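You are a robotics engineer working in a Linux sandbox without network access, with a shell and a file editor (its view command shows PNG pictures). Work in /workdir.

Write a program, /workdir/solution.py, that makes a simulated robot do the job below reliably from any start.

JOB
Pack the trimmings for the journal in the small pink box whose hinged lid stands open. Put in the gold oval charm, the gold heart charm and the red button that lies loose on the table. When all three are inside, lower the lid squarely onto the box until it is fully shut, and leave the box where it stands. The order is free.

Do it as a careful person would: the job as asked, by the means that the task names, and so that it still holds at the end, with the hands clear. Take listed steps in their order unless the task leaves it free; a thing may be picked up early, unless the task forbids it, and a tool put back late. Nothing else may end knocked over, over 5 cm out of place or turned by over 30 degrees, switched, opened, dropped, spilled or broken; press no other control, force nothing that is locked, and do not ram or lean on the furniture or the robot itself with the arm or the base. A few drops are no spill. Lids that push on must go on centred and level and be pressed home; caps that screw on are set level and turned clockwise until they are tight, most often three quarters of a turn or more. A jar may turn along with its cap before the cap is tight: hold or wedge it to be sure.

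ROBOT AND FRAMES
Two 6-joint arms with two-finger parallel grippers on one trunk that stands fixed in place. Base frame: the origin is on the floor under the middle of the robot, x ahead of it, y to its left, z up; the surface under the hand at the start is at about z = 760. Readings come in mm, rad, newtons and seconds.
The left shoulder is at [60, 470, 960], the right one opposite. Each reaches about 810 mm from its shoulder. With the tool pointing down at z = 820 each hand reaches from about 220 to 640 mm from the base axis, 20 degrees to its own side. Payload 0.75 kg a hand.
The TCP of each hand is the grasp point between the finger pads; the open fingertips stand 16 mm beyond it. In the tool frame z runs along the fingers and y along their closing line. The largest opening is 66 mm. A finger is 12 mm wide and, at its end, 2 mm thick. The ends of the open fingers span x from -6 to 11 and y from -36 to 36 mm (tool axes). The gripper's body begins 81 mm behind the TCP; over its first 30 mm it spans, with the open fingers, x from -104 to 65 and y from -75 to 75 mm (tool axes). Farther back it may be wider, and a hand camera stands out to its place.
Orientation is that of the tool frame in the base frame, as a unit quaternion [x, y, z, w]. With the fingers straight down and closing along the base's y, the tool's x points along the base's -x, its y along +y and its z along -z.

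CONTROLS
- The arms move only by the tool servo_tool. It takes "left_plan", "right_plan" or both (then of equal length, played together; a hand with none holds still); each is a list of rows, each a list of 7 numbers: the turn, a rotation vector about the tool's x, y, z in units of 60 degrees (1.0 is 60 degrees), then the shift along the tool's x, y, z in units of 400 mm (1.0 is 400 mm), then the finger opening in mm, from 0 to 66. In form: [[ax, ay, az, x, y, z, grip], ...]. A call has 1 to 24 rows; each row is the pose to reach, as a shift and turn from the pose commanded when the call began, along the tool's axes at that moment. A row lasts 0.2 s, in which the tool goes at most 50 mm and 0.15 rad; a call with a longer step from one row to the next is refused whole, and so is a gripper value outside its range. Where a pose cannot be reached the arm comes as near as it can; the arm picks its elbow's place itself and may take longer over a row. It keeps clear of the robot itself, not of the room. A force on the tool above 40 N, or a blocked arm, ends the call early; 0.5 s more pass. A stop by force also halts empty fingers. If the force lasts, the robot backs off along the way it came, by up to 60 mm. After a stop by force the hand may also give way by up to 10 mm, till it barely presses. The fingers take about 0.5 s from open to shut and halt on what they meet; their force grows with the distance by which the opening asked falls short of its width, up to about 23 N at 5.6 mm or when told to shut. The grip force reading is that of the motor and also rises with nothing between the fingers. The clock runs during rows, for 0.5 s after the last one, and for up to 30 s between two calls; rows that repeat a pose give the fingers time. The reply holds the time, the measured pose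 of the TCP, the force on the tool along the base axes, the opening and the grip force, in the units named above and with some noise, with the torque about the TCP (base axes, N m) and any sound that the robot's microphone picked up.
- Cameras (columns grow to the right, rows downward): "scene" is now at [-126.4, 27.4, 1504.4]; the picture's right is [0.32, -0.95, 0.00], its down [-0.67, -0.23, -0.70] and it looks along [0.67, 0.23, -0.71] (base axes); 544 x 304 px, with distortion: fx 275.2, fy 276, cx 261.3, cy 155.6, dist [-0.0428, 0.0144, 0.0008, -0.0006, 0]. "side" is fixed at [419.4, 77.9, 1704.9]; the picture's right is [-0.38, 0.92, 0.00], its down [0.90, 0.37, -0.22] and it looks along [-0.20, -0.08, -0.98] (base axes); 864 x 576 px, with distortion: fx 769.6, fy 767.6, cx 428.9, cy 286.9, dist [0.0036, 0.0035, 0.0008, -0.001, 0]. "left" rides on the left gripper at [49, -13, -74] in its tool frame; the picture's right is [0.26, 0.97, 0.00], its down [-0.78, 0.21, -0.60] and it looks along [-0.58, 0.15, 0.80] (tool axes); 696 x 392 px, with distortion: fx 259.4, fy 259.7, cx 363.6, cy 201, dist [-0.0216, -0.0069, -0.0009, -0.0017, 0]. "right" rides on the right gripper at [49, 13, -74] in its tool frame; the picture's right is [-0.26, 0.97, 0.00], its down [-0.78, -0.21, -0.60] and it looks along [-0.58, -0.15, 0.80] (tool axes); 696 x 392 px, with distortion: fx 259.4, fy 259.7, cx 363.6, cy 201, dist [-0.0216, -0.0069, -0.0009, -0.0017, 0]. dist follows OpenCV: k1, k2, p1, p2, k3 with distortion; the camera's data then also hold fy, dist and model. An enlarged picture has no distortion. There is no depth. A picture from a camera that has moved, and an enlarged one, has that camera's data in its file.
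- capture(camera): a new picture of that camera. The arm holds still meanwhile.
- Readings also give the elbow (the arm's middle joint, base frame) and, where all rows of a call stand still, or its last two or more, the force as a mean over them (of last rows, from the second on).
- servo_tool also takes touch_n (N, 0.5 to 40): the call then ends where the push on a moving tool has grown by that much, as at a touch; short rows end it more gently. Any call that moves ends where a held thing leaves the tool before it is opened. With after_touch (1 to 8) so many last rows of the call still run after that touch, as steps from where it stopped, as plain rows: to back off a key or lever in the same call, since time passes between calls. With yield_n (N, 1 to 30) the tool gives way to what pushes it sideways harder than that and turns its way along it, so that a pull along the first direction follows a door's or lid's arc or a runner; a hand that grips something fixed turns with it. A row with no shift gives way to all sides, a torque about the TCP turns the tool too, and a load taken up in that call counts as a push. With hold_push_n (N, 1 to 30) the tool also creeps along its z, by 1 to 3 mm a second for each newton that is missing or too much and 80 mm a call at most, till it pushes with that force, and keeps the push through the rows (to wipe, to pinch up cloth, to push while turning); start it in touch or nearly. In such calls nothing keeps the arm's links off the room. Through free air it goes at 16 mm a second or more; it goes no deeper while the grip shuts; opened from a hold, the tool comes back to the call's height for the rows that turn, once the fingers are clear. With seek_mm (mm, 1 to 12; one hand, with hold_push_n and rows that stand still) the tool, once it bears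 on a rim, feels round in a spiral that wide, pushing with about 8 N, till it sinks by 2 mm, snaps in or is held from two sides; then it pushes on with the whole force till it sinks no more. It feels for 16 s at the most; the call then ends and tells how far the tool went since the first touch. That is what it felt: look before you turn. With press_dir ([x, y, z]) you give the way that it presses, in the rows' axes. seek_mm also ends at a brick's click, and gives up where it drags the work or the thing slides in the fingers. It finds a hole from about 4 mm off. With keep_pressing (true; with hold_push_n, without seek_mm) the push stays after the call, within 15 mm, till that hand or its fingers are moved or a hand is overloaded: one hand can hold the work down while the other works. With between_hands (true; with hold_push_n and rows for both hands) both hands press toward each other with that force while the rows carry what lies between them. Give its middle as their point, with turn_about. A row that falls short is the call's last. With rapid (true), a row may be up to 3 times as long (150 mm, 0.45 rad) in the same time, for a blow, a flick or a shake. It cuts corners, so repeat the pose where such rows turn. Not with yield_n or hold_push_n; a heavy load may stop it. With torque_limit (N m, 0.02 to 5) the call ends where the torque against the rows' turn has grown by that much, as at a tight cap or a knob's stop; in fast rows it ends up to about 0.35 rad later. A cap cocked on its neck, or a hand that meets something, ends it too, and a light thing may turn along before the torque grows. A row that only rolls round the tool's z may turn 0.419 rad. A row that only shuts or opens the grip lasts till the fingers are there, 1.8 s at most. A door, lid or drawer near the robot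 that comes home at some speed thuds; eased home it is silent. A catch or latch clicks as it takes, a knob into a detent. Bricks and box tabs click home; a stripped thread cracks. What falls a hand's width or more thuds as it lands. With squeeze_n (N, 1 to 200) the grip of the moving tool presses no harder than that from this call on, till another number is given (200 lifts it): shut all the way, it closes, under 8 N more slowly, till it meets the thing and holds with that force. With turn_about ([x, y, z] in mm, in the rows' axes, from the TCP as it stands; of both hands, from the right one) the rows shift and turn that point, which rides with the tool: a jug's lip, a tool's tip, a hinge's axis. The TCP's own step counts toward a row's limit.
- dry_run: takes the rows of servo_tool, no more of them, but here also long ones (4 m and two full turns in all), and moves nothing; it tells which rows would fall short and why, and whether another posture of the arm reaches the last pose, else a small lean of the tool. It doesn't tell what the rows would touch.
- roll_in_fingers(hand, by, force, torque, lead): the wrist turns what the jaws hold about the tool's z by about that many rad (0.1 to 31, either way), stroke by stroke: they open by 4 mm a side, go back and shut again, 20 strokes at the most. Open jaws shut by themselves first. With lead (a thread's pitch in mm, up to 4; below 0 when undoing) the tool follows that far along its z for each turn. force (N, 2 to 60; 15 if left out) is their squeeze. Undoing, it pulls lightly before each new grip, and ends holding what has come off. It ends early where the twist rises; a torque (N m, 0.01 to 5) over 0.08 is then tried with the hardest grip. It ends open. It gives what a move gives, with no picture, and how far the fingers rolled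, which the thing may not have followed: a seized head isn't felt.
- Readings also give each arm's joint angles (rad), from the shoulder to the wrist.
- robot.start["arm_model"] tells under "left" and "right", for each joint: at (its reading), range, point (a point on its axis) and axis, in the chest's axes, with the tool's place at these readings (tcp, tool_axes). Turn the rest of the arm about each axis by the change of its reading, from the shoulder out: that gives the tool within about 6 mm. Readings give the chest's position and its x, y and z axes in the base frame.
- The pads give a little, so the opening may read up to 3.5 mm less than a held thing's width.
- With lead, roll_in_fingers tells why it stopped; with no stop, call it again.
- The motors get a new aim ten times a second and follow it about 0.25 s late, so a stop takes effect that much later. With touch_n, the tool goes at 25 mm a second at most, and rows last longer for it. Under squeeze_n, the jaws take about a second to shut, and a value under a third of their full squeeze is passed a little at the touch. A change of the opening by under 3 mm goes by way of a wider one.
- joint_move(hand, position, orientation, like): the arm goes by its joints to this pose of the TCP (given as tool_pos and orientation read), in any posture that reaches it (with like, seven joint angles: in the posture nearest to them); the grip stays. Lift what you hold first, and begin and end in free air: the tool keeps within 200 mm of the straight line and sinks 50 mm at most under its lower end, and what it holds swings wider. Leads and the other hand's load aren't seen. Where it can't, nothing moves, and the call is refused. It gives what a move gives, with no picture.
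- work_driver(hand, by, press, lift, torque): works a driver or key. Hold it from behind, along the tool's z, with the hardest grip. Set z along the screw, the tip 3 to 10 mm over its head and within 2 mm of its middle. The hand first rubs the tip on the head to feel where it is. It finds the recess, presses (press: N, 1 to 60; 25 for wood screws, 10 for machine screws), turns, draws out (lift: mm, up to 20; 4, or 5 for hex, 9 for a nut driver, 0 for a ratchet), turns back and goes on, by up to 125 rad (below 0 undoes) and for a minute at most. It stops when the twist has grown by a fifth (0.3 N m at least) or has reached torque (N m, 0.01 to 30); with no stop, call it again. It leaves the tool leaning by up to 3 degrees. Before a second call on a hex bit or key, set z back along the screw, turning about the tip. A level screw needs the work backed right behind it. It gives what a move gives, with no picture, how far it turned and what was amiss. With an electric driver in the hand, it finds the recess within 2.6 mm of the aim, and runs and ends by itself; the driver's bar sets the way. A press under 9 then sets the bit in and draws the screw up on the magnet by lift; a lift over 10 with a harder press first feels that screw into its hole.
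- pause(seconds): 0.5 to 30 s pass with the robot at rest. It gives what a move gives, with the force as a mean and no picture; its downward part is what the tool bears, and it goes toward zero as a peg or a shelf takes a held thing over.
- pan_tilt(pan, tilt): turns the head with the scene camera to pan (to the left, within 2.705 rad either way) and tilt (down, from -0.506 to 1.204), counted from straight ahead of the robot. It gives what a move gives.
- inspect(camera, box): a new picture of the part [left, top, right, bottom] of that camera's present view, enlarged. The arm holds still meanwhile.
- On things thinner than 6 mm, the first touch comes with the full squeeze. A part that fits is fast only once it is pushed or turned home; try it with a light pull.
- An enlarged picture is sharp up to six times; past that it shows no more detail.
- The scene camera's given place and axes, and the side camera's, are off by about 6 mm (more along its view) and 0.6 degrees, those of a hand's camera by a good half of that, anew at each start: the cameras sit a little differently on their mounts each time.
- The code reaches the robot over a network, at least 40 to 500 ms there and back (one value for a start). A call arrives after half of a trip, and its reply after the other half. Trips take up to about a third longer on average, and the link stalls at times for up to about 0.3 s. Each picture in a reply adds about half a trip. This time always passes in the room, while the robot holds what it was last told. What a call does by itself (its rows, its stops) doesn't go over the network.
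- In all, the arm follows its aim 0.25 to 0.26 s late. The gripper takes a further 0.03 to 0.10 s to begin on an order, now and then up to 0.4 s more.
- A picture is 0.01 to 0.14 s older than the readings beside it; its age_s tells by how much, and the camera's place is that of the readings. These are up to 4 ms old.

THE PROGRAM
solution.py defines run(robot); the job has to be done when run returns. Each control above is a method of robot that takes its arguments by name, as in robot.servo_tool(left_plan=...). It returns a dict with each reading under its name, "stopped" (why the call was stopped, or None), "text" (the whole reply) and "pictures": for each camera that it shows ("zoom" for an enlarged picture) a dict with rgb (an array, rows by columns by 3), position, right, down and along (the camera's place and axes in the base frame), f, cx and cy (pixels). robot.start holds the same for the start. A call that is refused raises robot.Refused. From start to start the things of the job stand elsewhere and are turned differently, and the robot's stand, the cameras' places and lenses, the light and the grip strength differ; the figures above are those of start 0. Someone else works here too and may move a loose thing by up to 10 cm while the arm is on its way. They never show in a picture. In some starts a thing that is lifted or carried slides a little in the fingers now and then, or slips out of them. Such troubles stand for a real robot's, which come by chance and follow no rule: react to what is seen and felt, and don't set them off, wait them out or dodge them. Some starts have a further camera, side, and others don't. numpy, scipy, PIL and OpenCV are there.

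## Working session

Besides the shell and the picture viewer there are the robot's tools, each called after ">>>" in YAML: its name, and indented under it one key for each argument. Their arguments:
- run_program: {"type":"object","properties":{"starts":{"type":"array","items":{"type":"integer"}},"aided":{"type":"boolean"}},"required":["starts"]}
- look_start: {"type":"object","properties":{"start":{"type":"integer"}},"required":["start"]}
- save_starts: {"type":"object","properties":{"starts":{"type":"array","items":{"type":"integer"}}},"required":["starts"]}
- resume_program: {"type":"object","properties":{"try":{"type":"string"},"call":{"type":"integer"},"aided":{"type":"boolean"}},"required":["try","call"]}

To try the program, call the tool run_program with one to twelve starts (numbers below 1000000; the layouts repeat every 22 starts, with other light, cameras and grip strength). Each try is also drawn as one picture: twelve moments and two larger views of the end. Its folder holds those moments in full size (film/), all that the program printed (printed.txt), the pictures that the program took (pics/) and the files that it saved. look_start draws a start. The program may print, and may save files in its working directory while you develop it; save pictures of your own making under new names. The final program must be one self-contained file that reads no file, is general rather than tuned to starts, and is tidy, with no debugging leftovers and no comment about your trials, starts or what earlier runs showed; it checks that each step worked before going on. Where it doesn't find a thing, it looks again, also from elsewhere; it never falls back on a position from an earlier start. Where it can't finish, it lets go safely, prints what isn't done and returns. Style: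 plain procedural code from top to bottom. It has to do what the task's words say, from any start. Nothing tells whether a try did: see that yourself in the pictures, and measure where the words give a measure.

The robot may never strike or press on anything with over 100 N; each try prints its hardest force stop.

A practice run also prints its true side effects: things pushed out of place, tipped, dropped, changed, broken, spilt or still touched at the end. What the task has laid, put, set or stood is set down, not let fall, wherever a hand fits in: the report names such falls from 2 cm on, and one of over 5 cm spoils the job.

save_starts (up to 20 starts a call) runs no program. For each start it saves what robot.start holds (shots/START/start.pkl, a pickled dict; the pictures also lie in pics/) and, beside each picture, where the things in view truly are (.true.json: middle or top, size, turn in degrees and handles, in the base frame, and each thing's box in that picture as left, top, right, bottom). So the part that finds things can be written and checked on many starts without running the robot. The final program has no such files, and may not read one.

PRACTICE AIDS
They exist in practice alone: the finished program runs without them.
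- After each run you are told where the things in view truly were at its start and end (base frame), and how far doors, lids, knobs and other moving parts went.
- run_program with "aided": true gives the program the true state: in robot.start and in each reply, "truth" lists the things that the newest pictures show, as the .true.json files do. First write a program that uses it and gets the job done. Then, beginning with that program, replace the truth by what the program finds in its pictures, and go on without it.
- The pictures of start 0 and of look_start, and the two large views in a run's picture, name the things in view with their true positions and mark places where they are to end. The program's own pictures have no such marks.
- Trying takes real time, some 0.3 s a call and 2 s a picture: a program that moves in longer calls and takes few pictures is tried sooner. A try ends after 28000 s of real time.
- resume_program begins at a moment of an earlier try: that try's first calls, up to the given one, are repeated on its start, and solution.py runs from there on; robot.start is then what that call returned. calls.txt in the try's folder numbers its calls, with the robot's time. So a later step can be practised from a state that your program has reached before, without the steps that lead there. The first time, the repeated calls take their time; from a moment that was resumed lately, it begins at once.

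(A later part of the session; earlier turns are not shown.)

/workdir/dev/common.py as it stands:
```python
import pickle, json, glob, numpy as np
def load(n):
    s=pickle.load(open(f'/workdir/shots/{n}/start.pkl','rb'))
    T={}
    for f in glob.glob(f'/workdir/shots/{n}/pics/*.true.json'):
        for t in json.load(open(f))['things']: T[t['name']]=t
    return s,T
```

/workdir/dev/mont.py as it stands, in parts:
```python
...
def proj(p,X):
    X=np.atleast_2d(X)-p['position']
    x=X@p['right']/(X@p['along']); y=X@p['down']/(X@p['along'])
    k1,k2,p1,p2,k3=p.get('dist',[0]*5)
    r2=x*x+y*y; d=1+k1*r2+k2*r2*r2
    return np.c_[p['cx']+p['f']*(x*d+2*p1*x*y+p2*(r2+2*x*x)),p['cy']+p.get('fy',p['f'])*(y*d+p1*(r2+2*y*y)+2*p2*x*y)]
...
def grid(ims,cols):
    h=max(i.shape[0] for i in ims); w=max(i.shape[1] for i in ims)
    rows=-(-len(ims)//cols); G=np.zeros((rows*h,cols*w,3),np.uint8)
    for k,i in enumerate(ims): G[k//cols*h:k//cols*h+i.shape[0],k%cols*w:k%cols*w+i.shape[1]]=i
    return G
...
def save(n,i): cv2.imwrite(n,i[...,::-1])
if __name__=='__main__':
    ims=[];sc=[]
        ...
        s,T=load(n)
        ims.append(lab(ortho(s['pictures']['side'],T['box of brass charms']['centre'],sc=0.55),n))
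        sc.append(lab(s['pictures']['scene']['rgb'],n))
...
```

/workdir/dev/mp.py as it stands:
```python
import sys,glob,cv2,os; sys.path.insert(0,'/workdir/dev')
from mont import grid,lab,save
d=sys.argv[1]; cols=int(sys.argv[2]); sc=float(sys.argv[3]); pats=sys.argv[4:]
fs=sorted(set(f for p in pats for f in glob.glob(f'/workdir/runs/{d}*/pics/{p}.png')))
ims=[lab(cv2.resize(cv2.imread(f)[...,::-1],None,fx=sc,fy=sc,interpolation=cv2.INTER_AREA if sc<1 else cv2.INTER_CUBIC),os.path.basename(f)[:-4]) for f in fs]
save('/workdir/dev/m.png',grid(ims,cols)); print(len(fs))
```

>>> run_program:
  starts: [12,2]
  aided: true

```text
start 12: the program ran to its end; ended at 138 s after 105 calls; force stops 0; side effects: none; picture: runs/004_start12/film.png
truly, at the start (base frame, mm): oval charm middle [337.0, 162.0, 761.0], turned -87.0 degrees; box of brass charms middle [366.0, 72.0, 778.0], turned 16.0 degrees; heart charm middle [365.0, -160.0, 761.0], turned -55.0 degrees; button middle [409.0, -134.0, 762.0], turned 34.0 degrees; lid of the box of brass charms middle [349.0, 129.0, 842.0], turned to 105.0 degrees (shut 0.0, open 105.0); square acrylic block middle [552.0, -172.0, 770.0], turned -77.0 degrees; long lettering stamp middle [552.0, -172.0, 764.0], turned 103.0 degrees; ink pad lid middle [614.0, -278.0, 766.0], turned -4.0 degrees; pink ledger card middle [616.0, 33.0, 763.0], turned -82.0 degrees; black ink pad middle [659.0, -159.0, 771.0], turned -74.0 degrees; scrap paper sheet middle [656.0, 72.0, 763.0], its own corners [[522.0, 219.0, 763.0], [565.0, -104.0, 763.0], [789.0, -74.0, 763.0], [746.0, 249.0, 763.0]], 100% lying open
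truly, at the end (base frame, mm): oval charm middle [337.0, 162.0, 761.0], turned -87.0 degrees; box of brass charms middle [365.0, 71.0, 778.0], turned 17.0 degrees; heart charm middle [365.0, -160.0, 761.0], turned -55.0 degrees; button middle [409.0, -134.0, 762.0], turned 34.0 degrees; lid of the box of brass charms middle [366.0, 67.0, 799.0], turned to -0.0 degrees (shut 0.0, open 105.0)
truly, parts that move: lid of the box of brass charms turns from 0 (shut) to 105 (open) degrees: 105 at the start, -0 to 105 on the way, -0 at the end
0 [366.0, 67.0, 799.0] [365.0, 71.0, 778.0] 17.0 []
move t 125.2 pos [370.7  64.3 857.4] err [2.  1.8 2.5] [-0.2  -0.26 -0.13] F [-11.6, 17.3, -0.1] [-0.25, -0.24, -0.04] g 0.0 20.7 None []
   lid -0.0 [366.0, 67.0, 799.0] [365.0, 71.0, 778.0] 17.0 []
   lid -0.0 [366.0, 67.0, 799.0] [365.0, 71.0, 778.0] 17.0 []
move t 127.2 pos [371.1  61.2 849.4] err [0.9 3.9 1.5] [ 0.24 -0.08 -0.13] F [-10.9, 14.2, 1.3] [0.31, 0.21, -0.02] g 0.0 21.6 None []
   lid -0.0 [366.0, 67.0, 799.0] [365.0, 71.0, 778.0] 17.0 []
move t 128.3 pos [372.7  56.4 842.1] err [1.2 3.5 1.8] [ 0.24 -0.08 -0.13] F [-11.5, 15.4, 2.7] [0.32, 0.21, -0.01] g 0.0 21.4 None []
   lid -0.0 [366.0, 67.0, 799.0] [365.0, 71.0, 778.0] 17.0 []
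move t 129.3 pos [373.3  51.8 835.2] err [0.8 2.3 3. ] [ 0.24 -0.08 -0.13] F [-10.8, 15.2, 2.0] [0.33, 0.21, -0.05] g 0.0 21.0 None []
   lid -0.0 [366.0, 67.0, 799.0] [365.0, 71.0, 778.0] 17.0 []
move t 130.4 pos [374.2  50.1 826.1] err [1.  3.1 2.4] [ 0.34  0.05 -0.13] F [-10.8, 15.0, 3.2] [0.29, 0.2, -0.05] g 0.0 20.7 None []
   lid -0.0 [366.0, 67.0, 799.0] [365.0, 71.0, 778.0] 17.0 []
move t 131.4 pos [375.1  48.6 818.3] err [1.5 3.  3.3] [ 0.24 -0.08 -0.13] F [-10.8, 14.8, 3.5] [0.29, 0.19, -0.04] g 0.0 21.6 None []
   lid -0.0 [366.0, 67.0, 799.0] [365.0, 71.0, 778.0] 17.0 []
t: 131.4
left_tool_pos: [375.1, 48.6, 818.3]
left_orientation: [-0.138, 0.99, 0.002, 0.001]
left_force: [-10.8, 14.8, 3.5]
left_torque: [0.29, 0.19, -0.04]
left_grip_width: 0.0
left_finger_force: 21.6
left_joint angles: [0.929, 0.764, 0.0, 1.21, -0.002, 1.171, 1.206]
left_elbow: [210.1, 268.9, 1135.0]
right_tool_pos: [27.3, -306.2, 1007.3]
right_orientation: [0.235, 0.972, 0.009, -0.004]
right_force: [0.0, 4.8, -0.3]
right_torque: [0.07, 0.01, 0.02]
right_grip_width: 66.0
right_finger_force: 0.1
right_joint angles: [1.766, -0.654, 0.0, 2.316, 0.002, 1.461, 2.241]
right_elbow: [86.2, -603.2, 1234.1]
left joints allow a turn about the tool's z of: [4.189, -1.745]
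chest position: [0.0, -0.2, 960.0]
chest axes: [[1.0, 0.0, 0.0], [0.0, 1.0, 0.0], [0.0, 0.0, 1.0]]
head pan, tilt: [0.183, 1.035]
move t 133.1 pos [373.4  48.6 914.7] err [ -0.2   3.  -20.3] [ 1.7   1.05 -0.13] F [-0.8, 0.8, -8.1] [-0.2, -0.17, -0.05] g 0.0 20.6 None []
   lid -0.0 [366.0, 67.0, 799.0] [365.0, 71.0, 778.0] 17.0 []
move t 136.4 pos [301.7 396.2 998.4] err [ 1.7 -3.8 -1.6] [-0.34  0.23  0.11] F [10.9, -3.6, 1.9] [-0.19, -0.3, 0.08] g 0.0 21.1 None []
   lid -0.0 [366.0, 67.0, 799.0] [365.0, 71.0, 778.0] 17.0 []

start 2: the program ran to its end; ended at 107 s after 105 calls; force stops 1, the hardest at 40 N; side effects: none; picture: runs/004_start2/film.png
truly, at the start (base frame, mm): oval charm middle [451.0, 205.0, 761.0], turned 107.0 degrees; box of brass charms middle [375.0, -36.0, 778.0], turned -87.0 degrees; heart charm middle [455.0, -118.0, 761.0], turned -70.0 degrees; button middle [291.0, -9.0, 762.0], turned -30.0 degrees; lid of the box of brass charms middle [435.0, -33.0, 842.0], turned to 105.0 degrees (shut 0.0, open 105.0); square acrylic block middle [552.0, -172.0, 770.0], turned -77.0 degrees; long lettering stamp middle [552.0, -172.0, 764.0], turned 103.0 degrees; ink pad lid middle [614.0, -278.0, 766.0], turned -4.0 degrees; black ink pad middle [659.0, -159.0, 771.0], turned -74.0 degrees; pink ledger card middle [616.0, 33.0, 763.0], turned -82.0 degrees; small monogram stamp middle [728.0, -199.0, 764.0], turned -106.0 degrees; scrap paper sheet middle [656.0, 72.0, 763.0], its own corners [[522.0, 219.0, 763.0], [565.0, -104.0, 763.0], [789.0, -74.0, 763.0], [746.0, 249.0, 763.0]], 100% lying open; grey pear stamp middle [740.0, -245.0, 765.0], turned -90.0 degrees; postcard lettering stamp middle [771.0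, -147.0, 764.0], turned -165.0 degrees
truly, at the end (base frame, mm): oval charm middle [451.0, 205.0, 761.0], turned 107.0 degrees; box of brass charms middle [456.0, 12.0, 778.0], turned -98.0 degrees; heart charm middle [455.0, -118.0, 761.0], turned -70.0 degrees; button middle [291.0, -9.0, 762.0], turned -30.0 degrees; lid of the box of brass charms middle [515.0, 4.0, 842.0], turned to 105.0 degrees (shut 0.0, open 105.0)
truly, parts that move: lid of the box of brass charms turns from 0 (shut) to 105 (open) degrees: 105 at the start, 105 to 105 on the way, 105 at the end
err [-57.9 -26.2 -28.8] [ 1.8   0.21 34.28] F [-14.1, 31.5, 1.1] [0.41, 0.07, -0.03] g 0.0 24.0 None []
   lid 105.0 [515.0, 4.0, 842.0] [456.0, 12.0, 778.0] -98.0 []
   lid 105.0 [515.0, 4.0, 842.0] [456.0, 12.0, 778.0] -98.0 []
move t 99.1 pos [303.  -65.9 819.3] err [-56.7 -29.1 -28.6] [ 1.64  0.21 34.38] F [-10.6, 26.1, 2.0] [0.39, 0.04, -0.05] g 0.0 22.3 None []
   lid 105.0 [515.0, 4.0, 842.0] [456.0, 12.0, 778.0] -98.0 []
move t 99.9 pos [299.8 -68.1 810.8] err [-55.4 -31.1 -29.5] [ 1.89  0.13 34.28] F [-13.4, 31.2, 2.1] [0.37, 0.06, -0.04] g 0.0 22.9 None []
   lid 105.0 [515.0, 4.0, 842.0] [456.0, 12.0, 778.0] -98.0 []
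move t 100.7 pos [296.4 -70.4 803.1] err [-55.2 -33.2 -29.1] [ 1.8   0.21 34.28] F [-12.9, 30.9, 2.3] [0.38, 0.07, -0.02] g 0.0 23.2 None []
   lid 105.0 [515.0, 4.0, 842.0] [456.0, 12.0, 778.0] -98.0 []
move t 101.4 pos [295.  -73.2 796.3] err [-54.  -35.8 -27.4] [ 1.4   0.12 34.28] F [-4.4, 12.2, 4.4] [0.4, 0.09, -0.02] g 0.0 23.3 None []
   lid 105.0 [515.0, 4.0, 842.0] [456.0, 12.0, 778.0] -98.0 []
move t 102.3 pos [293.5 -73.6 785.5] err [-54.  -36.2 -29.5] [ 1.56  0.12 34.28] F [-8.7, 19.9, 3.6] [0.37, 0.07, -0.02] g 0.0 23.1 None []
   lid 105.0 [515.0, 4.0, 842.0] [456.0, 12.0, 778.0] -98.0 []
t: 102.3
left_tool_pos: [293.5, -73.6, 785.5]
left_orientation: [0.444, 0.896, 0.009, -0.01]
left_force: [-8.7, 19.9, 3.6]
left_torque: [0.37, 0.07, -0.02]
left_grip_width: 0.0
left_finger_force: 23.1
left_joint angles: [1.166, 1.171, 0.0, 0.524, 0.0, 1.475, 0.244]
left_elbow: [178.0, 194.9, 1022.1]
right_tool_pos: [117.5, -340.8, 1004.2]
right_orientation: [0.259, 0.966, 0.002, 0.0]
right_force: [3.0, 4.0, 0.6]
right_torque: [0.07, -0.03, 0.04]
right_grip_width: 66.0
right_finger_force: 0.1
right_joint angles: [1.154, -0.742, 0.0, 2.37, 0.0, 1.51, 1.676]
right_elbow: [-4.1, -614.9, 1220.8]
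left joints allow a turn about the tool's z of: [3.316, -2.793]
chest position: [0.2, -0.1, 959.9]
chest axes: [[1.0, 0.0, 0.0], [0.0, 1.0, 0.0], [0.0, 0.0, 1.0]]
head pan, tilt: [-0.051, 0.997]
stops so far: 1, the hardest at 40 N
move t 103.3 pos [293.4 -75.7 853.2] err [-54.1 -38.3 -81.8] [1.320e+00 3.000e-02 3.438e+01] F [-6.4, 15.5, 1.8] [-0.22, -0.2, -0.02] g 0.0 22.9 None []
   lid 105.0 [515.0, 4.0, 842.0] [456.0, 12.0, 778.0] -98.0 []
move t 106.6 pos [  9.4 254.  925.5] err [-290.6 -146.   -74.5] [ 1.16 -0.47 34.55] F [-3.3, -12.9, -1.1] [-0.41, 0.05, -0.05] g 0.0 23.0 None []
   lid 105.0 [515.0, 4.0, 842.0] [456.0, 12.0, 778.0] -98.0 []
```

```bash
cd /workdir; grep -E '^move|lid' runs/004_start12/printed.txt | sed -E 's/F \[[^]]*\] \[[^]]*\]//' | cut -c1-200 | head -72; python3 -c "
import pickle
for d in ['004_start12','004_start2']:
    L=pickle.load(open(f'runs/{d}/log.pkl','rb'))
    base=set(L[0][1])
    for i,(t,r,c) in enumerate(L):
        ex={k:v for k,v in r.items() if k not in base and 'mean force' not in k and 'allow' not in k and 'times' not in k and 'stops so' not in k}
        if ex or r['stopped']: print(d,i,r.get('t'),r['stopped'],ex)
"
```

```text
move t 1.7 pos [302.2 397.9 999.9] err [ 2.2 -2.1 -0.1] [-0.34  0.69  0.  ]  g 66.0 0.1 None []
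move t 4.2 pos [ 302.7 -397.9  996.3] err [ 2.7  2.1 -3.7] [0.46 0.69 0.11]  g 66.0 0.1 None []
move t 8.1 pos [426.5 134.7 959.9] err [ 0.5  2.7 -0.1] [ 0.11  0.   -0.23]  g 66.0 0.0 None []
move t 10.2 pos [457.5  73.9 931. ] err [1.5 1.9 1. ] [ 0.23  0.11 -0.23]  g 66.0 0.1 None []
move t 13.2 pos [408.9  24.  930.8] err [2.9 2.  0.8] [ 0.06 -0.15  0.33]  g 66.0 0.1 None []
move t 16.1 pos [368.    4.6 911.7] err [  2.    2.6 -18.3] [1.78 0.81 0.32]  g 66.0 0.1 None []
move t 18.9 pos [317.4  32.7 915.8] err [  1.4   0.7 -14.2] [1.74 0.6  0.28]  g 66.0 0.1 None []
move t 21.9 pos [295.8 111.1 921. ] err [-0.2 -0.9 -9. ] [ 1.26  0.34 -0.  ]  g 66.0 0.0 None []
move t 23.8 pos [297.6 209.1 943.1] err [ 1.6 -2.9 -6.9] [ 0.8   0.34 -0.  ]  g 66.0 0.1 None []
move t 25.7 pos [299.  210.4 865.3] err [ 3.  -1.6  5.3] [-0.46 -0.69 -0.  ]  g 66.0 0.0 None []
move t 27.7 pos [296.  213.7 949.2] err [  0.    1.7 -10.8] [ 1.03  0.57 -0.  ]  g 66.0 0.0 None []
move t 31.3 pos [368.   43.2 980.7] err [2.  1.2 0.7] [ 0.32 -0.16 -0.16]  g 66.0 0.1 None []
move t 35.1 pos [426.1 220.4 940.7] err [ 0.1 -1.6 -9.3] [ 0.92  1.37 -0.46]  g 66.0 0.1 None []
move t 36.9 pos [428.6 220.4 867.4] err [ 2.6 -1.6  7.4] [-0.34 -0.34 -0.23]  g 66.0 0.0 None []
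move t 39.1 pos [428.2 221.1 816. ] err [ 2.2 -0.9  6. ] [-0.34 -0.46 -0.11]  g 66.0 0.1 None []
move t 42.0 pos [384.5 223.2 802.1] err [-1.5  1.2 -7.9] [0.63 0.88 0.18]  g 66.0 0.0 None []
move t 44.8 pos [364.4 241.4 803.2] err [-1.6 -0.6 -6.8] [ 0.67  1.16 -0.3 ]  g 66.0 0.1 None []
move t 47.2 pos [366.8 318.1 854.3] err [ 0.8 -3.9 -5.7] [0.13 0.56 0.18]  g 66.0 0.1 None []
move t 49.3 pos [364.9 321.  950.7] err [-1.1 -1.  -9.3] [0.26 1.12 0.18]  g 66.0 0.1 None []
move t 51.5 pos [365.5 154.3 941.5] err [-0.5  2.3  1.5] [-0.26 -0.22  0.18]  g 66.0 0.0 None []
move t 54.0 pos [494.8 171.9 951.6] err [-1.2 -0.1  1.6] [-0.11 -0.04  0.39]  g 66.0 0.0 None []
move t 55.7 pos [497.7 170.4 886.9] err [ 1.7 -1.6  6.9] [-0.28 -0.23  0.24]  g 66.0 0.1 None []
move t 57.6 pos [496.7 171.5 963.4] err [  0.7  -0.5 -16.6] [1.01 1.59 0.13]  g 66.0 0.0 None []
move t 60.1 pos [303.4 396.1 998.8] err [ 3.4 -3.9 -1.2] [-0.34  0.11  0.34]  g 66.0 0.2 None []
move t 63.5 pos [415.8 -24.6 968.2] err [-10.2 -36.6   8.2] [ 0.34 -0.23  0.23]  g 66.0 0.1 None []
move t 65.1 pos [416.  -24.1 967.4] err [-40.  -96.1  37.4] [ 0.34 -0.23  0.23]  g 66.0 0.0 None []
move t 66.8 pos [402.7 -13.6 959.5] err [  -3.3 -135.6   29.5] [ -0.47  -0.07 -34.09]  g 66.0 0.1 None []
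move t 68.3 pos [400.5 -11.2 966.4] err [  34.5 -153.2   36.4] [  0.52  -0.17 -74.94]  g 66.0 0.1 None []
move t 70.0 pos [388.5  -1.6 965.2] err [  72.5 -113.6   35.2] [   0.79   -0.18 -108.76]  g 66.0 0.0 None []
move t 73.2 pos [317.6  41.  949.6] err [21.6  9.  19.6] [  -0.67   -0.8  -108.71]  g 66.0 0.1 None []
move t 74.9 pos [267.   60.1 955.5] err [-29.  128.1   5.5] [  -1.07   -1.2  -108.23]  g 66.0 0.0 None []
move t 76.7 pos [265.5  56.9 864.9] err [-30.5 124.9   4.9] [  -1.34   -1.34 -108.22]  g 66.0 0.0 None []
move t 78.8 pos [264.7  56.2 984. ] err [-31.3 124.2  24. ] [   0.8    -0.   -108.23]  g 66.0 0.0 None []
move t 82.4 pos [402.4 -60.1 984.1] err [  36.4 -162.1    4.1] [  -1.42   -0.47 -107.94]  g 66.0 0.2 None []
move t 86.4 pos [220.4 -61.5 959.2] err [-205.6   16.5    9.2] [  -0.53   -0.53 -106.51]  g 66.0 0.0 None []
move t 88.2 pos [221.  -59.5 886.9] err [-205.    18.5   26.9] [   1.33    0.53 -106.58]  g 66.0 0.1 None []
move t 90.4 pos [221.3 -59.5 838.1] err [-204.7   18.5   28.1] [   1.33    0.53 -106.58]  g 66.0 0.1 None []
move t 91.9 pos [221.5 -60.  837.2] err [-164.5   18.    27.2] [  1.23   0.14 -61.83]  g 66.0 0.0 None []
move t 93.4 pos [222.1 -60.4 837. ] err [-143.9   37.6   27. ] [  1.16  -0.06 -27.08]  g 66.0 0.1 None []
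move t 95.8 pos [ 187.6 -134.3  873.8] err [-178.4   43.7   13.8] [  0.18   0.75 -27.25]  g 66.0 0.1 None []
move t 97.7 pos [ 185.5 -137.2  959.1] err [-180.5   40.8   -0.9] [ -0.5    1.02 -26.99]  g 66.0 0.0 None []
move t 99.9 pos [261.8  16.  954.1] err [-104.2   24.    14.1] [  1.07   0.91 -27.24]  g 66.0 0.1 None []
move t 102.3 pos [369.5 -58.6 942.3] err [-126.5  -30.6   -7.7] [ -0.79   1.89 -27.15]  g 66.0 0.1 None []
move t 103.9 pos [371.2 -57.2 895.8] err [-124.8  -29.2   15.8] [  1.2    0.92 -27.  ]  g 66.0 0.1 None []
move t 105.9 pos [371.4 -60.5 967.4] err [-124.6  -32.5  -12.6] [ -1.22   2.05 -26.9 ]  g 66.0 0.1 None []
move t 109.0 pos [  28.2 -303.  1008.3] err [-271.8   97.     8.3] [  1.16   0.69 -27.65]  g 66.0 0.1 None []
move t 111.2 pos [338.6 171.3 950.9] err [-0.5  5.4  0.5] [-0.18 -0.37 -0.13]  g 0.0 20.8 None []
move t 112.7 pos [342.7 166.1 877.2] err [3.6 0.2 6.8] [-0.49 -0.65 -0.13]  g 0.0 21.2 None []
move t 113.7 pos [347.1 144.1 875. ] err [0.6 4.  0.5] [-0.18 -0.37 -0.13]  g 0.0 21.1 None []
   lid 95.5 [350.0, 121.0, 844.0] [365.0, 71.0, 778.0] 17.0 []
move t 114.8 pos [349.6 135.2 878.9] err [0.8 3.2 1.7] [-0.18 -0.37 -0.13]  g 0.0 21.5 None []
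   lid 90.7 [351.0, 117.0, 844.0] [365.0, 71.0, 778.0] 17.0 []
move t 115.8 pos [351.8 126.8 880.4] err [0.6 3.1 1.6] [-0.18 -0.37 -0.13]  g 0.0 21.4 None []
   lid 85.8 [353.0, 113.0, 845.0] [365.0, 71.0, 778.0] 17.0 []
move t 116.8 pos [353.7 117.8 880.8] err [0.1 2.6 1.4] [-0.2  -0.26 -0.13]  g 0.0 21.1 None []
   lid 80.4 [354.0, 109.0, 844.0] [365.0, 71.0, 778.0] 17.0 []
move t 117.9 pos [355.7 110.  880.8] err [-0.3  3.3  1.8] [-0.2  -0.26 -0.13]  g 0.0 21.1 None []
   lid 75.8 [355.0, 105.0, 844.0] [365.0, 71.0, 778.0] 17.0 []
move t 119.0 pos [358.4 101.2 878.7] err [-0.   2.9  1.3] [-0.2  -0.26 -0.13]  g 0.0 21.6 None []
   lid 66.4 [357.0, 98.0, 842.0] [365.0, 71.0, 778.0] 17.0 []
   lid -0.0 [366.0, 67.0, 799.0] [365.0, 71.0, 778.0] 17.0 []
move t 121.0 pos [361.2  93.1 876.1] err [0.4 2.9 1.3] [-0.2  -0.26 -0.13]  g 0.0 21.0 None []
   lid -0.0 [366.0, 67.0, 799.0] [365.0, 71.0, 778.0] 17.0 []
move t 122.0 pos [364.1  85.4 872.9] err [1.1 3.  1.7] [-0.2  -0.26 -0.13]  g 0.0 21.3 None []
   lid -0.0 [366.0, 67.0, 799.0] [365.0, 71.0, 778.0] 17.0 []
move t 123.0 pos [366.2  76.9 868.5] err [1.1 1.7 1.9] [-0.2  -0.26 -0.13]  g 0.0 21.0 None []
   lid -0.0 [366.0, 67.0, 799.0] [365.0, 71.0, 778.0] 17.0 []
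move t 124.1 pos [368.2  70.8 862.8] err [1.2 2.3 1.7] [-0.2  -0.26 -0.13]  g 0.0 21.4 None []
   lid -0.0 [366.0, 67.0, 799.0] [365.0, 71.0, 778.0] 17.0 []
move t 125.2 pos [370.7  64.3 857.4] err [2.  1.8 2.5] [-0.2  -0.26 -0.13]  g 0.0 20.7 None []
   lid -0.0 [366.0, 67.0, 799.0] [365.0, 71.0, 778.0] 17.0 []
   lid -0.0 [366.0, 67.0, 799.0] [365.0, 71.0, 778.0] 17.0 []
004_start12 6 None None {'taken': ''}
004_start12 8 None None {'taken': ''}
004_start12 10 None None {'taken': ''}
004_start12 12 None None {'taken': ''}
004_start12 14 None None {'taken': ''}
004_start12 16 None None {'taken': ''}
004_start12 19 None None {'taken': ''}
004_start12 22 None None {'taken': ''}
004_start12 25 None None {'taken': ''}
004_start12 27 None None {'taken': ''}
004_start12 29 None None {'taken': ''}
004_start12 31 None None {'taken': ''}
004_start12 33 None None {'taken': ''}
004_start12 36 None None {'taken': ''}
004_start12 39 None None {'taken': ''}
004_start12 42 63.5 None {'right hand out of reach, approached as far as the arm can': 'row 11 (row 11: the arm is stretched; short by 36.0 mm and 0.0 rad)'}
004_start12 43 None None {'taken': ''}
004_start12 44 65.1 None {'right hand out of reach, approached as far as the arm can': 'row 1 (row 1: the arm is stretched; short by 36.0 mm and 0.0 rad)'}
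004_start12 45 None None {'taken': ''}
004_start12 46 66.8 None {'right hand out of reach, approached as far as the arm can': 'row 2 (row 2: the arm is stretched; short by 7.0 mm and 0.07 rad)'}
004_start12 47 None None {'taken': ''}
004_start12 48 68.3 None {'right hand out of reach, approached as far as the arm can': 'row 1 (row 1: the arm is stretched; short by 4.0 mm and 0.052 rad)'}
004_start12 49 None None {'taken': ''}
004_start12 50 70.0 None {'right hand out of reach, approached as far as the arm can': 'row 2 (row 2: the arm is stretched; short by 6.0 mm and 0.07 rad)'}
004_start12 51 None None {'taken': ''}
004_start12 53 None None {'taken': ''}
004_start12 54 74.9 None {'right hand out of reach, approached as far as the arm can': 'row 2 (row 2: the arm is stretched; short by 11.0 mm and 0.0 rad)'}
004_start12 56 None None {'taken': ''}
004_start12 59 None None {'taken': ''}
004_start12 60 86.4 None {'right hand out of reach, approached as far as the arm can': 'row 12 (row 12: joint 6 at its end (1 is at the shoulder); short by 5.0 mm and 0.035 rad)'}
004_start12 62 None None {'taken': ''}
004_start12 64 None None {'taken': ''}
004_start12 65 91.9 None {'right hand out of reach, approached as far as the arm can': 'row 1 (row 1: joint 6 at its end (1 is at the shoulder); short by 6.0 mm and 0.122 rad)'}
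004_start12 66 None None {'taken': ''}
004_start12 67 93.4 None {'right hand out of reach, approached as far as the arm can': 'row 1 (row 1: joint 6 at its end (1 is at the shoulder); short by 6.0 mm and 0.105 rad)'}
004_start12 68 None None {'taken': ''}
004_start12 70 None None {'taken': ''}
004_start12 71 97.7 None {'right hand out of reach, approached as far as the arm can': 'row 3 (row 3: joint 6 at its end (1 is at the shoulder); short by 11.0 mm and 0.017 rad)'}
004_start12 73 None None {'taken': ''}
004_start12 76 None None {'taken': ''}
004_start12 102 None None {'taken': ''}
004_start2 5 7.3 None {'left hand out of reach, approached as far as the arm can': 'row 11 (row 11: the arm is stretched; short by 12.0 mm and 0.0 rad)'}
004_start2 6 None None {'taken': ''}
004_start2 7 8.2 None {'left hand out of reach, approached as far as the arm can': 'row 1 (row 1: the arm is stretched; short by 39.0 mm and 0.0 rad)'}
004_start2 8 None None {'taken': ''}
004_start2 9 9.7 None {'left hand out of reach, approached as far as the arm can': 'row 4 (row 4: the arm is stretched; short by 12.0 mm and 0.122 rad)'}
004_start2 10 None None {'taken': ''}
004_start2 11 10.8 None {'left hand out of reach, approached as far as the arm can': 'row 2 (row 2: the arm is stretched; short by 4.0 mm and 0.07 rad)'}
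004_start2 12 None None {'taken': ''}
004_start2 13 13.0 stopped in row 8 (left hand): the force on the tool passed its limit at 40 N (the readings are from after the stop); the commanded pose is now the measured one {'stopped in row 8 (left hand)': 'the force on the tool passed its limit at 40 N (the readings are from after the stop); the commanded pose is now the measured one'}
004_start2 14 None None {'taken': ''}
004_start2 16 None None {'taken': ''}
004_start2 19 None None {'taken': ''}
004_start2 22 None None {'taken': ''}
004_start2 25 None None {'taken': ''}
004_start2 27 None None {'taken': ''}
004_start2 29 None None {'taken': ''}
004_start2 30 32.3 None {'left hand out of reach, approached as far as the arm can': "row 2 (row 2: the arm would meet the robot's body; short by 7.0 mm and 0.14 rad)"}
004_start2 31 None None {'taken': ''}
004_start2 32 33.1 None {'left hand out of reach, approached as far as the arm can': "row 1 (row 1: the arm would meet the robot's body; short by 31.0 mm and 0.0 rad)"}
004_start2 33 None None {'taken': ''}
004_start2 36 None None {'taken': ''}
004_start2 39 None None {'taken': ''}
004_start2 43 None None {'taken': ''}
004_start2 44 47.4 None {'right hand out of reach, approached as far as the arm can': 'row 2 (row 2: the arm is stretched; short by 22.0 mm and 0.0 rad)'}
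004_start2 45 None None {'taken': ''}
004_start2 46 49.0 None {'right hand out of reach, approached as far as the arm can': 'row 5 (row 5: the arm is stretched; short by 12.0 mm and 0.122 rad)'}
004_start2 47 None None {'taken': ''}
004_start2 48 50.7 None {'right hand out of reach, approached as far as the arm can': 'row 5 (row 5: the arm is stretched; short by 8.0 mm and 0.14 rad)'}
004_start2 49 None None {'taken': ''}
004_start2 51 None None {'taken': ''}
004_start2 53 None None {'taken': ''}
004_start2 56 None None {'taken': ''}
004_start2 59 None None {'taken': ''}
004_start2 62 None None {'taken': ''}
004_start2 64 None None {'taken': ''}
004_start2 66 None None {'taken': ''}
004_start2 68 None None {'taken': ''}
004_start2 70 None None {'taken': ''}
004_start2 73 None None {'taken': ''}
004_start2 76 None None {'taken': ''}
004_start2 79 88.0 None {'left hand out of reach, approached as far as the arm can': 'row 12 (row 12: the arm is stretched; short by 36.0 mm and 0.122 rad)'}
004_start2 101 103.3 None {'left hand out of reach, approached as far as the arm can': 'row 2 (row 2: joint 2 at its end (1 is at the shoulder); short by 11.0 mm and 0.0 rad)'}
004_start2 102 None None {'taken': ''}
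```

```bash
cd /workdir; ls runs/004_start12/pics | grep png | tr '\n' ' '; python3 dev/mp.py 004 4 0.56 '*zoom'; python3 -c "
import pickle
L=pickle.load(open('runs/004_start12/log.pkl','rb'))
for i in range(86,93): print(i,L[i][0],[l for l in L[i][1]['text'].split('\n') if not l.startswith(('left_','right_','chest','head'))])
"
```

```text
000_left.png 000_right.png 000_scene.png 000_side.png 003_zoom.png 004_zoom.png 007_left.png 010_left.png 012_left.png 015_left.png 017_left.png 020_left.png 023_left.png 027_left.png 031_left.png 033_left.png 036_left.png 038_left.png 041_left.png 044_left.png 048_left.png 053_right.png 055_right.png 058_right.png 060_right.png 062_right.png 065_right.png 068_right.png 072_right.png 076_right.png 078_right.png 081_right.png 083_right.png 085_right.png 089_right.png 093_right.png 106_zoom.png 107_zoom.png 114_zoom.png 115_zoom.png 123_left.png 125_zoom.png 126_zoom.png 16
86 move ['t: 119.0', "left joints allow a turn about the tool's z of: [4.189, -1.745]"]
87 zoom ['6.14 times; it has an f, cx and cy of its own']
88 zoom ['4.10 times; it has an f, cx and cy of its own']
89 move ['t: 121.0', "left joints allow a turn about the tool's z of: [4.189, -1.745]"]
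90 move ['t: 122.0', "left joints allow a turn about the tool's z of: [4.189, -1.745]"]
91 move ['t: 123.0', "left joints allow a turn about the tool's z of: [4.189, -1.745]"]
92 move ['t: 124.1', "left joints allow a turn about the tool's z of: [4.189, -1.745]"]
```

View /workdir/dev/m.png

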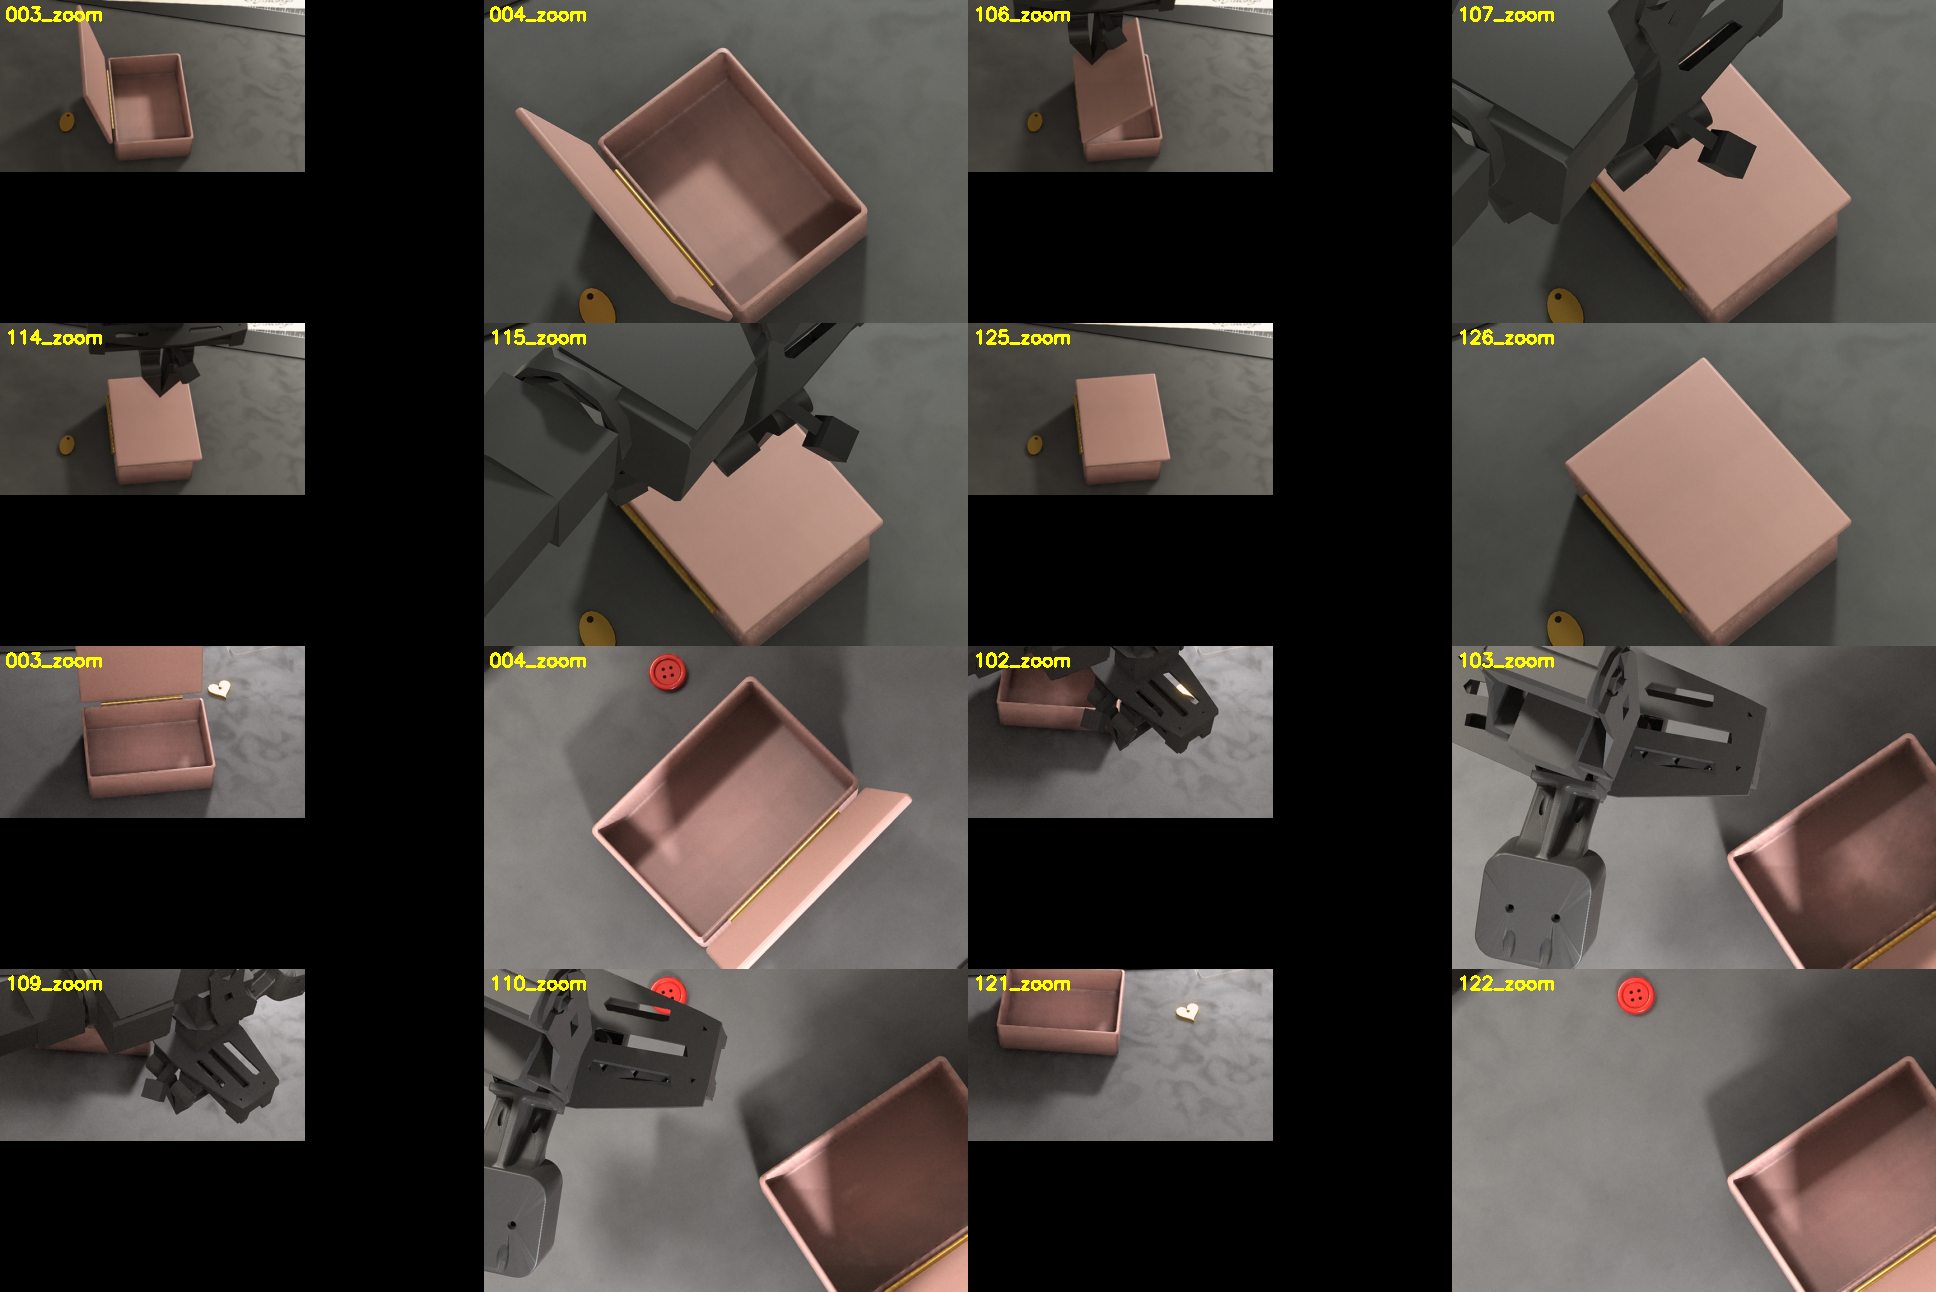

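```bash
cd /workdir; cat > dev/geo.py <<'E'
import sys; sys.path.insert(0,'/workdir/dev')
from mont import *
from scipy.spatial.transform import Rotation as Rot
from scipy.optimize import least_squares
from scipy.ndimage import map_coordinates
def rbox(lo,hi,r,rz):
    P=[]
    for sx in (0,1):
        for sy in (0,1):
            for a in np.radians([0,30,60,90]):
                for z,ins in ((lo[2],rz),(lo[2]+.3*rz,.3*rz),(lo[2]+rz,0),(hi[2]-rz,0),(hi[2]-.3*rz,.3*rz),(hi[2],rz)):
                    P.append([(hi[0]-r+(r-ins)*np.cos(a)) if sx else (lo[0]+r-(r-ins)*np.cos(a)),(hi[1]-r+(r-ins)*np.sin(a)) if sy else (lo[1]+r-(r-ins)*np.sin(a)),z])
    return np.array(P)
G0=np.array([60,42.5,36,4, 60,42.5,-50.5,36.5,41,1.2,44.5])
def solids(G,ang):
    body=rbox([-G[0],-G[1],0],[G[0],G[1],G[2]],G[3],1)
    lid=rbox([-G[4],G[6],G[7]],[G[4],G[5],G[8]],G[9],G[9])
    pv=np.array([0,G[10],36])
    return [body,Rot.from_euler('x',-ang,degrees=True).apply(lid-pv)+pv]
def toworld(P,b): return Rot.from_euler('z',b[3]).apply(P)+b[:3]
def pert(p,x,about=None):
    q=dict(p);R=Rot.from_rotvec(x[:3]);about=p['position'] if about is None else about
    for k in ('right','down','along'): q[k]=R.apply(p[k])
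    q['position']=about+R.apply(p['position']-about)+x[3:6];return q
def chroma(p):
    im=cv2.GaussianBlur(p['rgb'].astype(np.float32),(0,0),0.7)
    s=im[::4,::4].reshape(-1,3);s=s[(s.mean(1)>45)&(s.max(1)<235)]
    a=np.log(s[:,0]/s[:,1]);b=np.log(s[:,2]/s[:,1]);k=(abs(a)<.2)&(abs(b)<.25)
    im=im/np.exp([np.median(a[k]),0,np.median(b[k])])
    return im
def samples(p,b,G,ang,step=4):
    S=solids(G,ang);pin={k:v for k,v in p.items() if k!='dist'}
    H=[];out=[]
    for s in S:
        W=toworld(s,b)
        if ((W-p['position'])@p['along']).min()<5: return None
        q=proj(pin,W).astype(np.float32);H.append((q,cv2.convexHull(q,returnPoints=False)[:,0]))
    for k,(q,h) in enumerate(H):
        o=H[1-k][0][H[1-k][1]]
        for i,j in zip(h,np.roll(h,-1)):
            L=np.linalg.norm(q[j]-q[i]);n=int(min(L/step,200))
            if n<1: continue
            d=(q[j]-q[i])/L;nn=np.array([d[1],-d[0]])
            for t in (np.arange(n)+.5)/n:
                u=proj(pin,toworld(S[k][i]*(1-t)+S[k][j]*t,b))[0]
                if cv2.pointPolygonTest(o,(float(u[0]+2*nn[0]),float(u[1]+2*nn[1])),True)>-4: continue
                if not(4<u[0]<p['rgb'].shape[1]-5 and 4<u[1]<p['rgb'].shape[0]-5): continue
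                out.append((k*len(S[0])+i,k*len(S[0])+j,t,*nn))
    return np.array(out) if out else None
def pts(sm,b,G,ang):
    S=np.vstack(solids(G,ang));t=sm[:,2:3]
    return toworld(S[sm[:,0].astype(int)]*(1-t)+S[sm[:,1].astype(int)]*t,b)
def edges(im,u,n,rng,bright=0):
    s=np.arange(-rng-3,rng+3.01,.5);q=u[:,None]+n[:,None]*s[None,:,None]
    v=map_coordinates(im[...,0]-im[...,1],[q[...,1],q[...,0]],order=1,mode='nearest')
    g=map_coordinates(im[...,1],[q[...,1],q[...,0]],order=1,mode='nearest')
    d=v[:,4:-8]-v[:,8:-4]
    d2=np.where((v[:,12:]<0.35*v[:,:-12])&(g[:,12:]>bright),d,0)
    k=np.clip(d2.argmax(1),1,d.shape[1]-2);i=np.arange(len(k))
    den=d[i,k-1]-2*d[i,k]+d[i,k+1];o=np.clip(.5*(d[i,k-1]-d[i,k+1])/np.where(abs(den)<1e-6,-1,den),-1,1)
    return u+n*(s[6:-6][k]+.5*o)[:,None],d2[i,k]>4
if __name__=='__main__':
    V=[]
    for d in ['004_start12','004_start2','003_start0']:
        L=pickle.load(open(f'runs/{d}/log.pkl','rb'))
        Z=[r for t,r,c in L if t=='zoom']
        for r in (Z[:2]+Z[-2:] if '12' in d else Z[:2]):
            T={t['name']:t for t in r['truth']};B=T['box of brass charms']
            V.append([r['pictures']['zoom'],np.r_[B['centre'][:2],760,np.radians(B['yaw'])],T['lid of the box of brass charms']['now']])
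    G=G0.copy();X=np.zeros((len(V),7));IM=[chroma(v[0]) for v in V]
    for it,rng in enumerate([45,45,25,12,6,4,4,3,3]):
        D=[]
        for (p,b,a),x,im in zip(V,X,IM):
            bb=b+[0,0,0,x[6]];q=pert(p,x);sm=samples(q,bb,G,a,3);e,ok=edges(im,proj(q,pts(sm,bb,G,a)),sm[:,3:],rng);D.append((sm[ok],e[ok]))
        def res(z):
            g=z[:len(G)];Xs=z[len(G):].reshape(-1,7);o=[(g-G0)/(np.array([.01,.3,.3,2,2,2,3,2,2,1,.5])*(1 if it>3 else .001))]
            for (p,b,a),x,(sm,e) in zip(V,Xs,D):
                o+=[((proj(pert(p,x),pts(sm,b+[0,0,0,x[6]],g,a))-e)*sm[:,3:]).sum(1),x/[.01,.01,.01,6,6,8,.006]]
            return np.concatenate(o)
        s=least_squares(res,np.r_[G,X.ravel()],loss='soft_l1',f_scale=max(.5,rng/10),x_scale='jac',max_nfev=15);G=s.x[:len(G)];X=s.x[len(G):].reshape(-1,7)
        print(G.round(2),np.median(abs(s.fun)))
    print((X*[57,57,57,1,1,1,57]).round(1))
    ims=[]
    for (p,b,a),x,(sm,e) in zip(V,X,D):
        im=p['rgb'].copy();bb=b+[0,0,0,x[6]]
        for u in proj(pert(p,x),pts(sm,bb,G,a)): im[int(round(u[1])),int(round(u[0]))]=(0,255,0)
        for z,w in ((36,3),(3,3)):
            for u in proj(pert(p,x),toworld(np.array([[sx*(60-w)*k,sy*(42.5-w)*l,z] for sx in(1,-1) for sy in (1,-1) for k,l in ((1,1),(.5,1),(1,.5))]),bb)): cv2.circle(im,(int(round(u[0])),int(round(u[1]))),1,(0,0,255))
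        ims.append(im)
    save('dev/m.png',grid([ims[1],ims[5]],2))
E
python3 dev/geo.py
```

```text
[ 60.   42.5  36.    4.   60.   42.5 -50.5  36.5  41.    1.2  44.5] 0.2062861589803663
[ 60.   42.5  36.    4.   60.   42.5 -50.5  36.5  41.    1.2  44.5] 0.17768683705072544
[ 60.   42.5  36.    4.   60.   42.5 -50.5  36.5  41.    1.2  44.5] 0.15850333184841753
[ 60.   42.5  36.    4.   60.   42.5 -50.5  36.5  41.    1.2  44.5] 0.14379860149010873
[ 60.    42.5   35.34   3.92  59.92  43.14 -50.36  36.3   41.34   1.8
  44.7 ] 0.12382420271587438
[ 60.    42.51  35.35   3.92  59.95  42.76 -50.36  36.51  41.57   1.83
  44.46] 0.113956927771846
[ 60.    42.5   35.36   3.91  59.95  42.83 -50.36  36.46  41.53   1.84
  44.51] 0.1124589915374539
[ 60.    42.5   35.37   3.91  59.95  42.82 -50.37  36.47  41.54   1.84
  44.5 ] 0.11380017653731489
[ 60.    42.5   35.37   3.9   59.95  42.82 -50.37  36.47  41.54   1.84
  44.51] 0.113977408522155
[[ -0.1   0.4   0.2   9.4  -3.7  -3.4  -0.2]
 [ -0.1  -0.1   0.1   1.5   0.7  -3.6  -0. ]
 [ -1.1  -1.4   0.1  -9.7   8.4 -21.7   0.1]
 [ -0.    0.1   0.5   3.2  -2.3  -0.9  -0.2]
 [ -0.   -0.8  -0.5 -21.4  -0.9  -4.6   0.1]
 [ -0.1  -0.4  -0.5  -2.4  -1.3   3.1   0.1]
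 [ -0.   -0.3   0.3  -2.9   2.4   2.6  -0. ]
 [  0.1  -0.4   0.3  -3.1   0.9   2.8  -0.1]]
```

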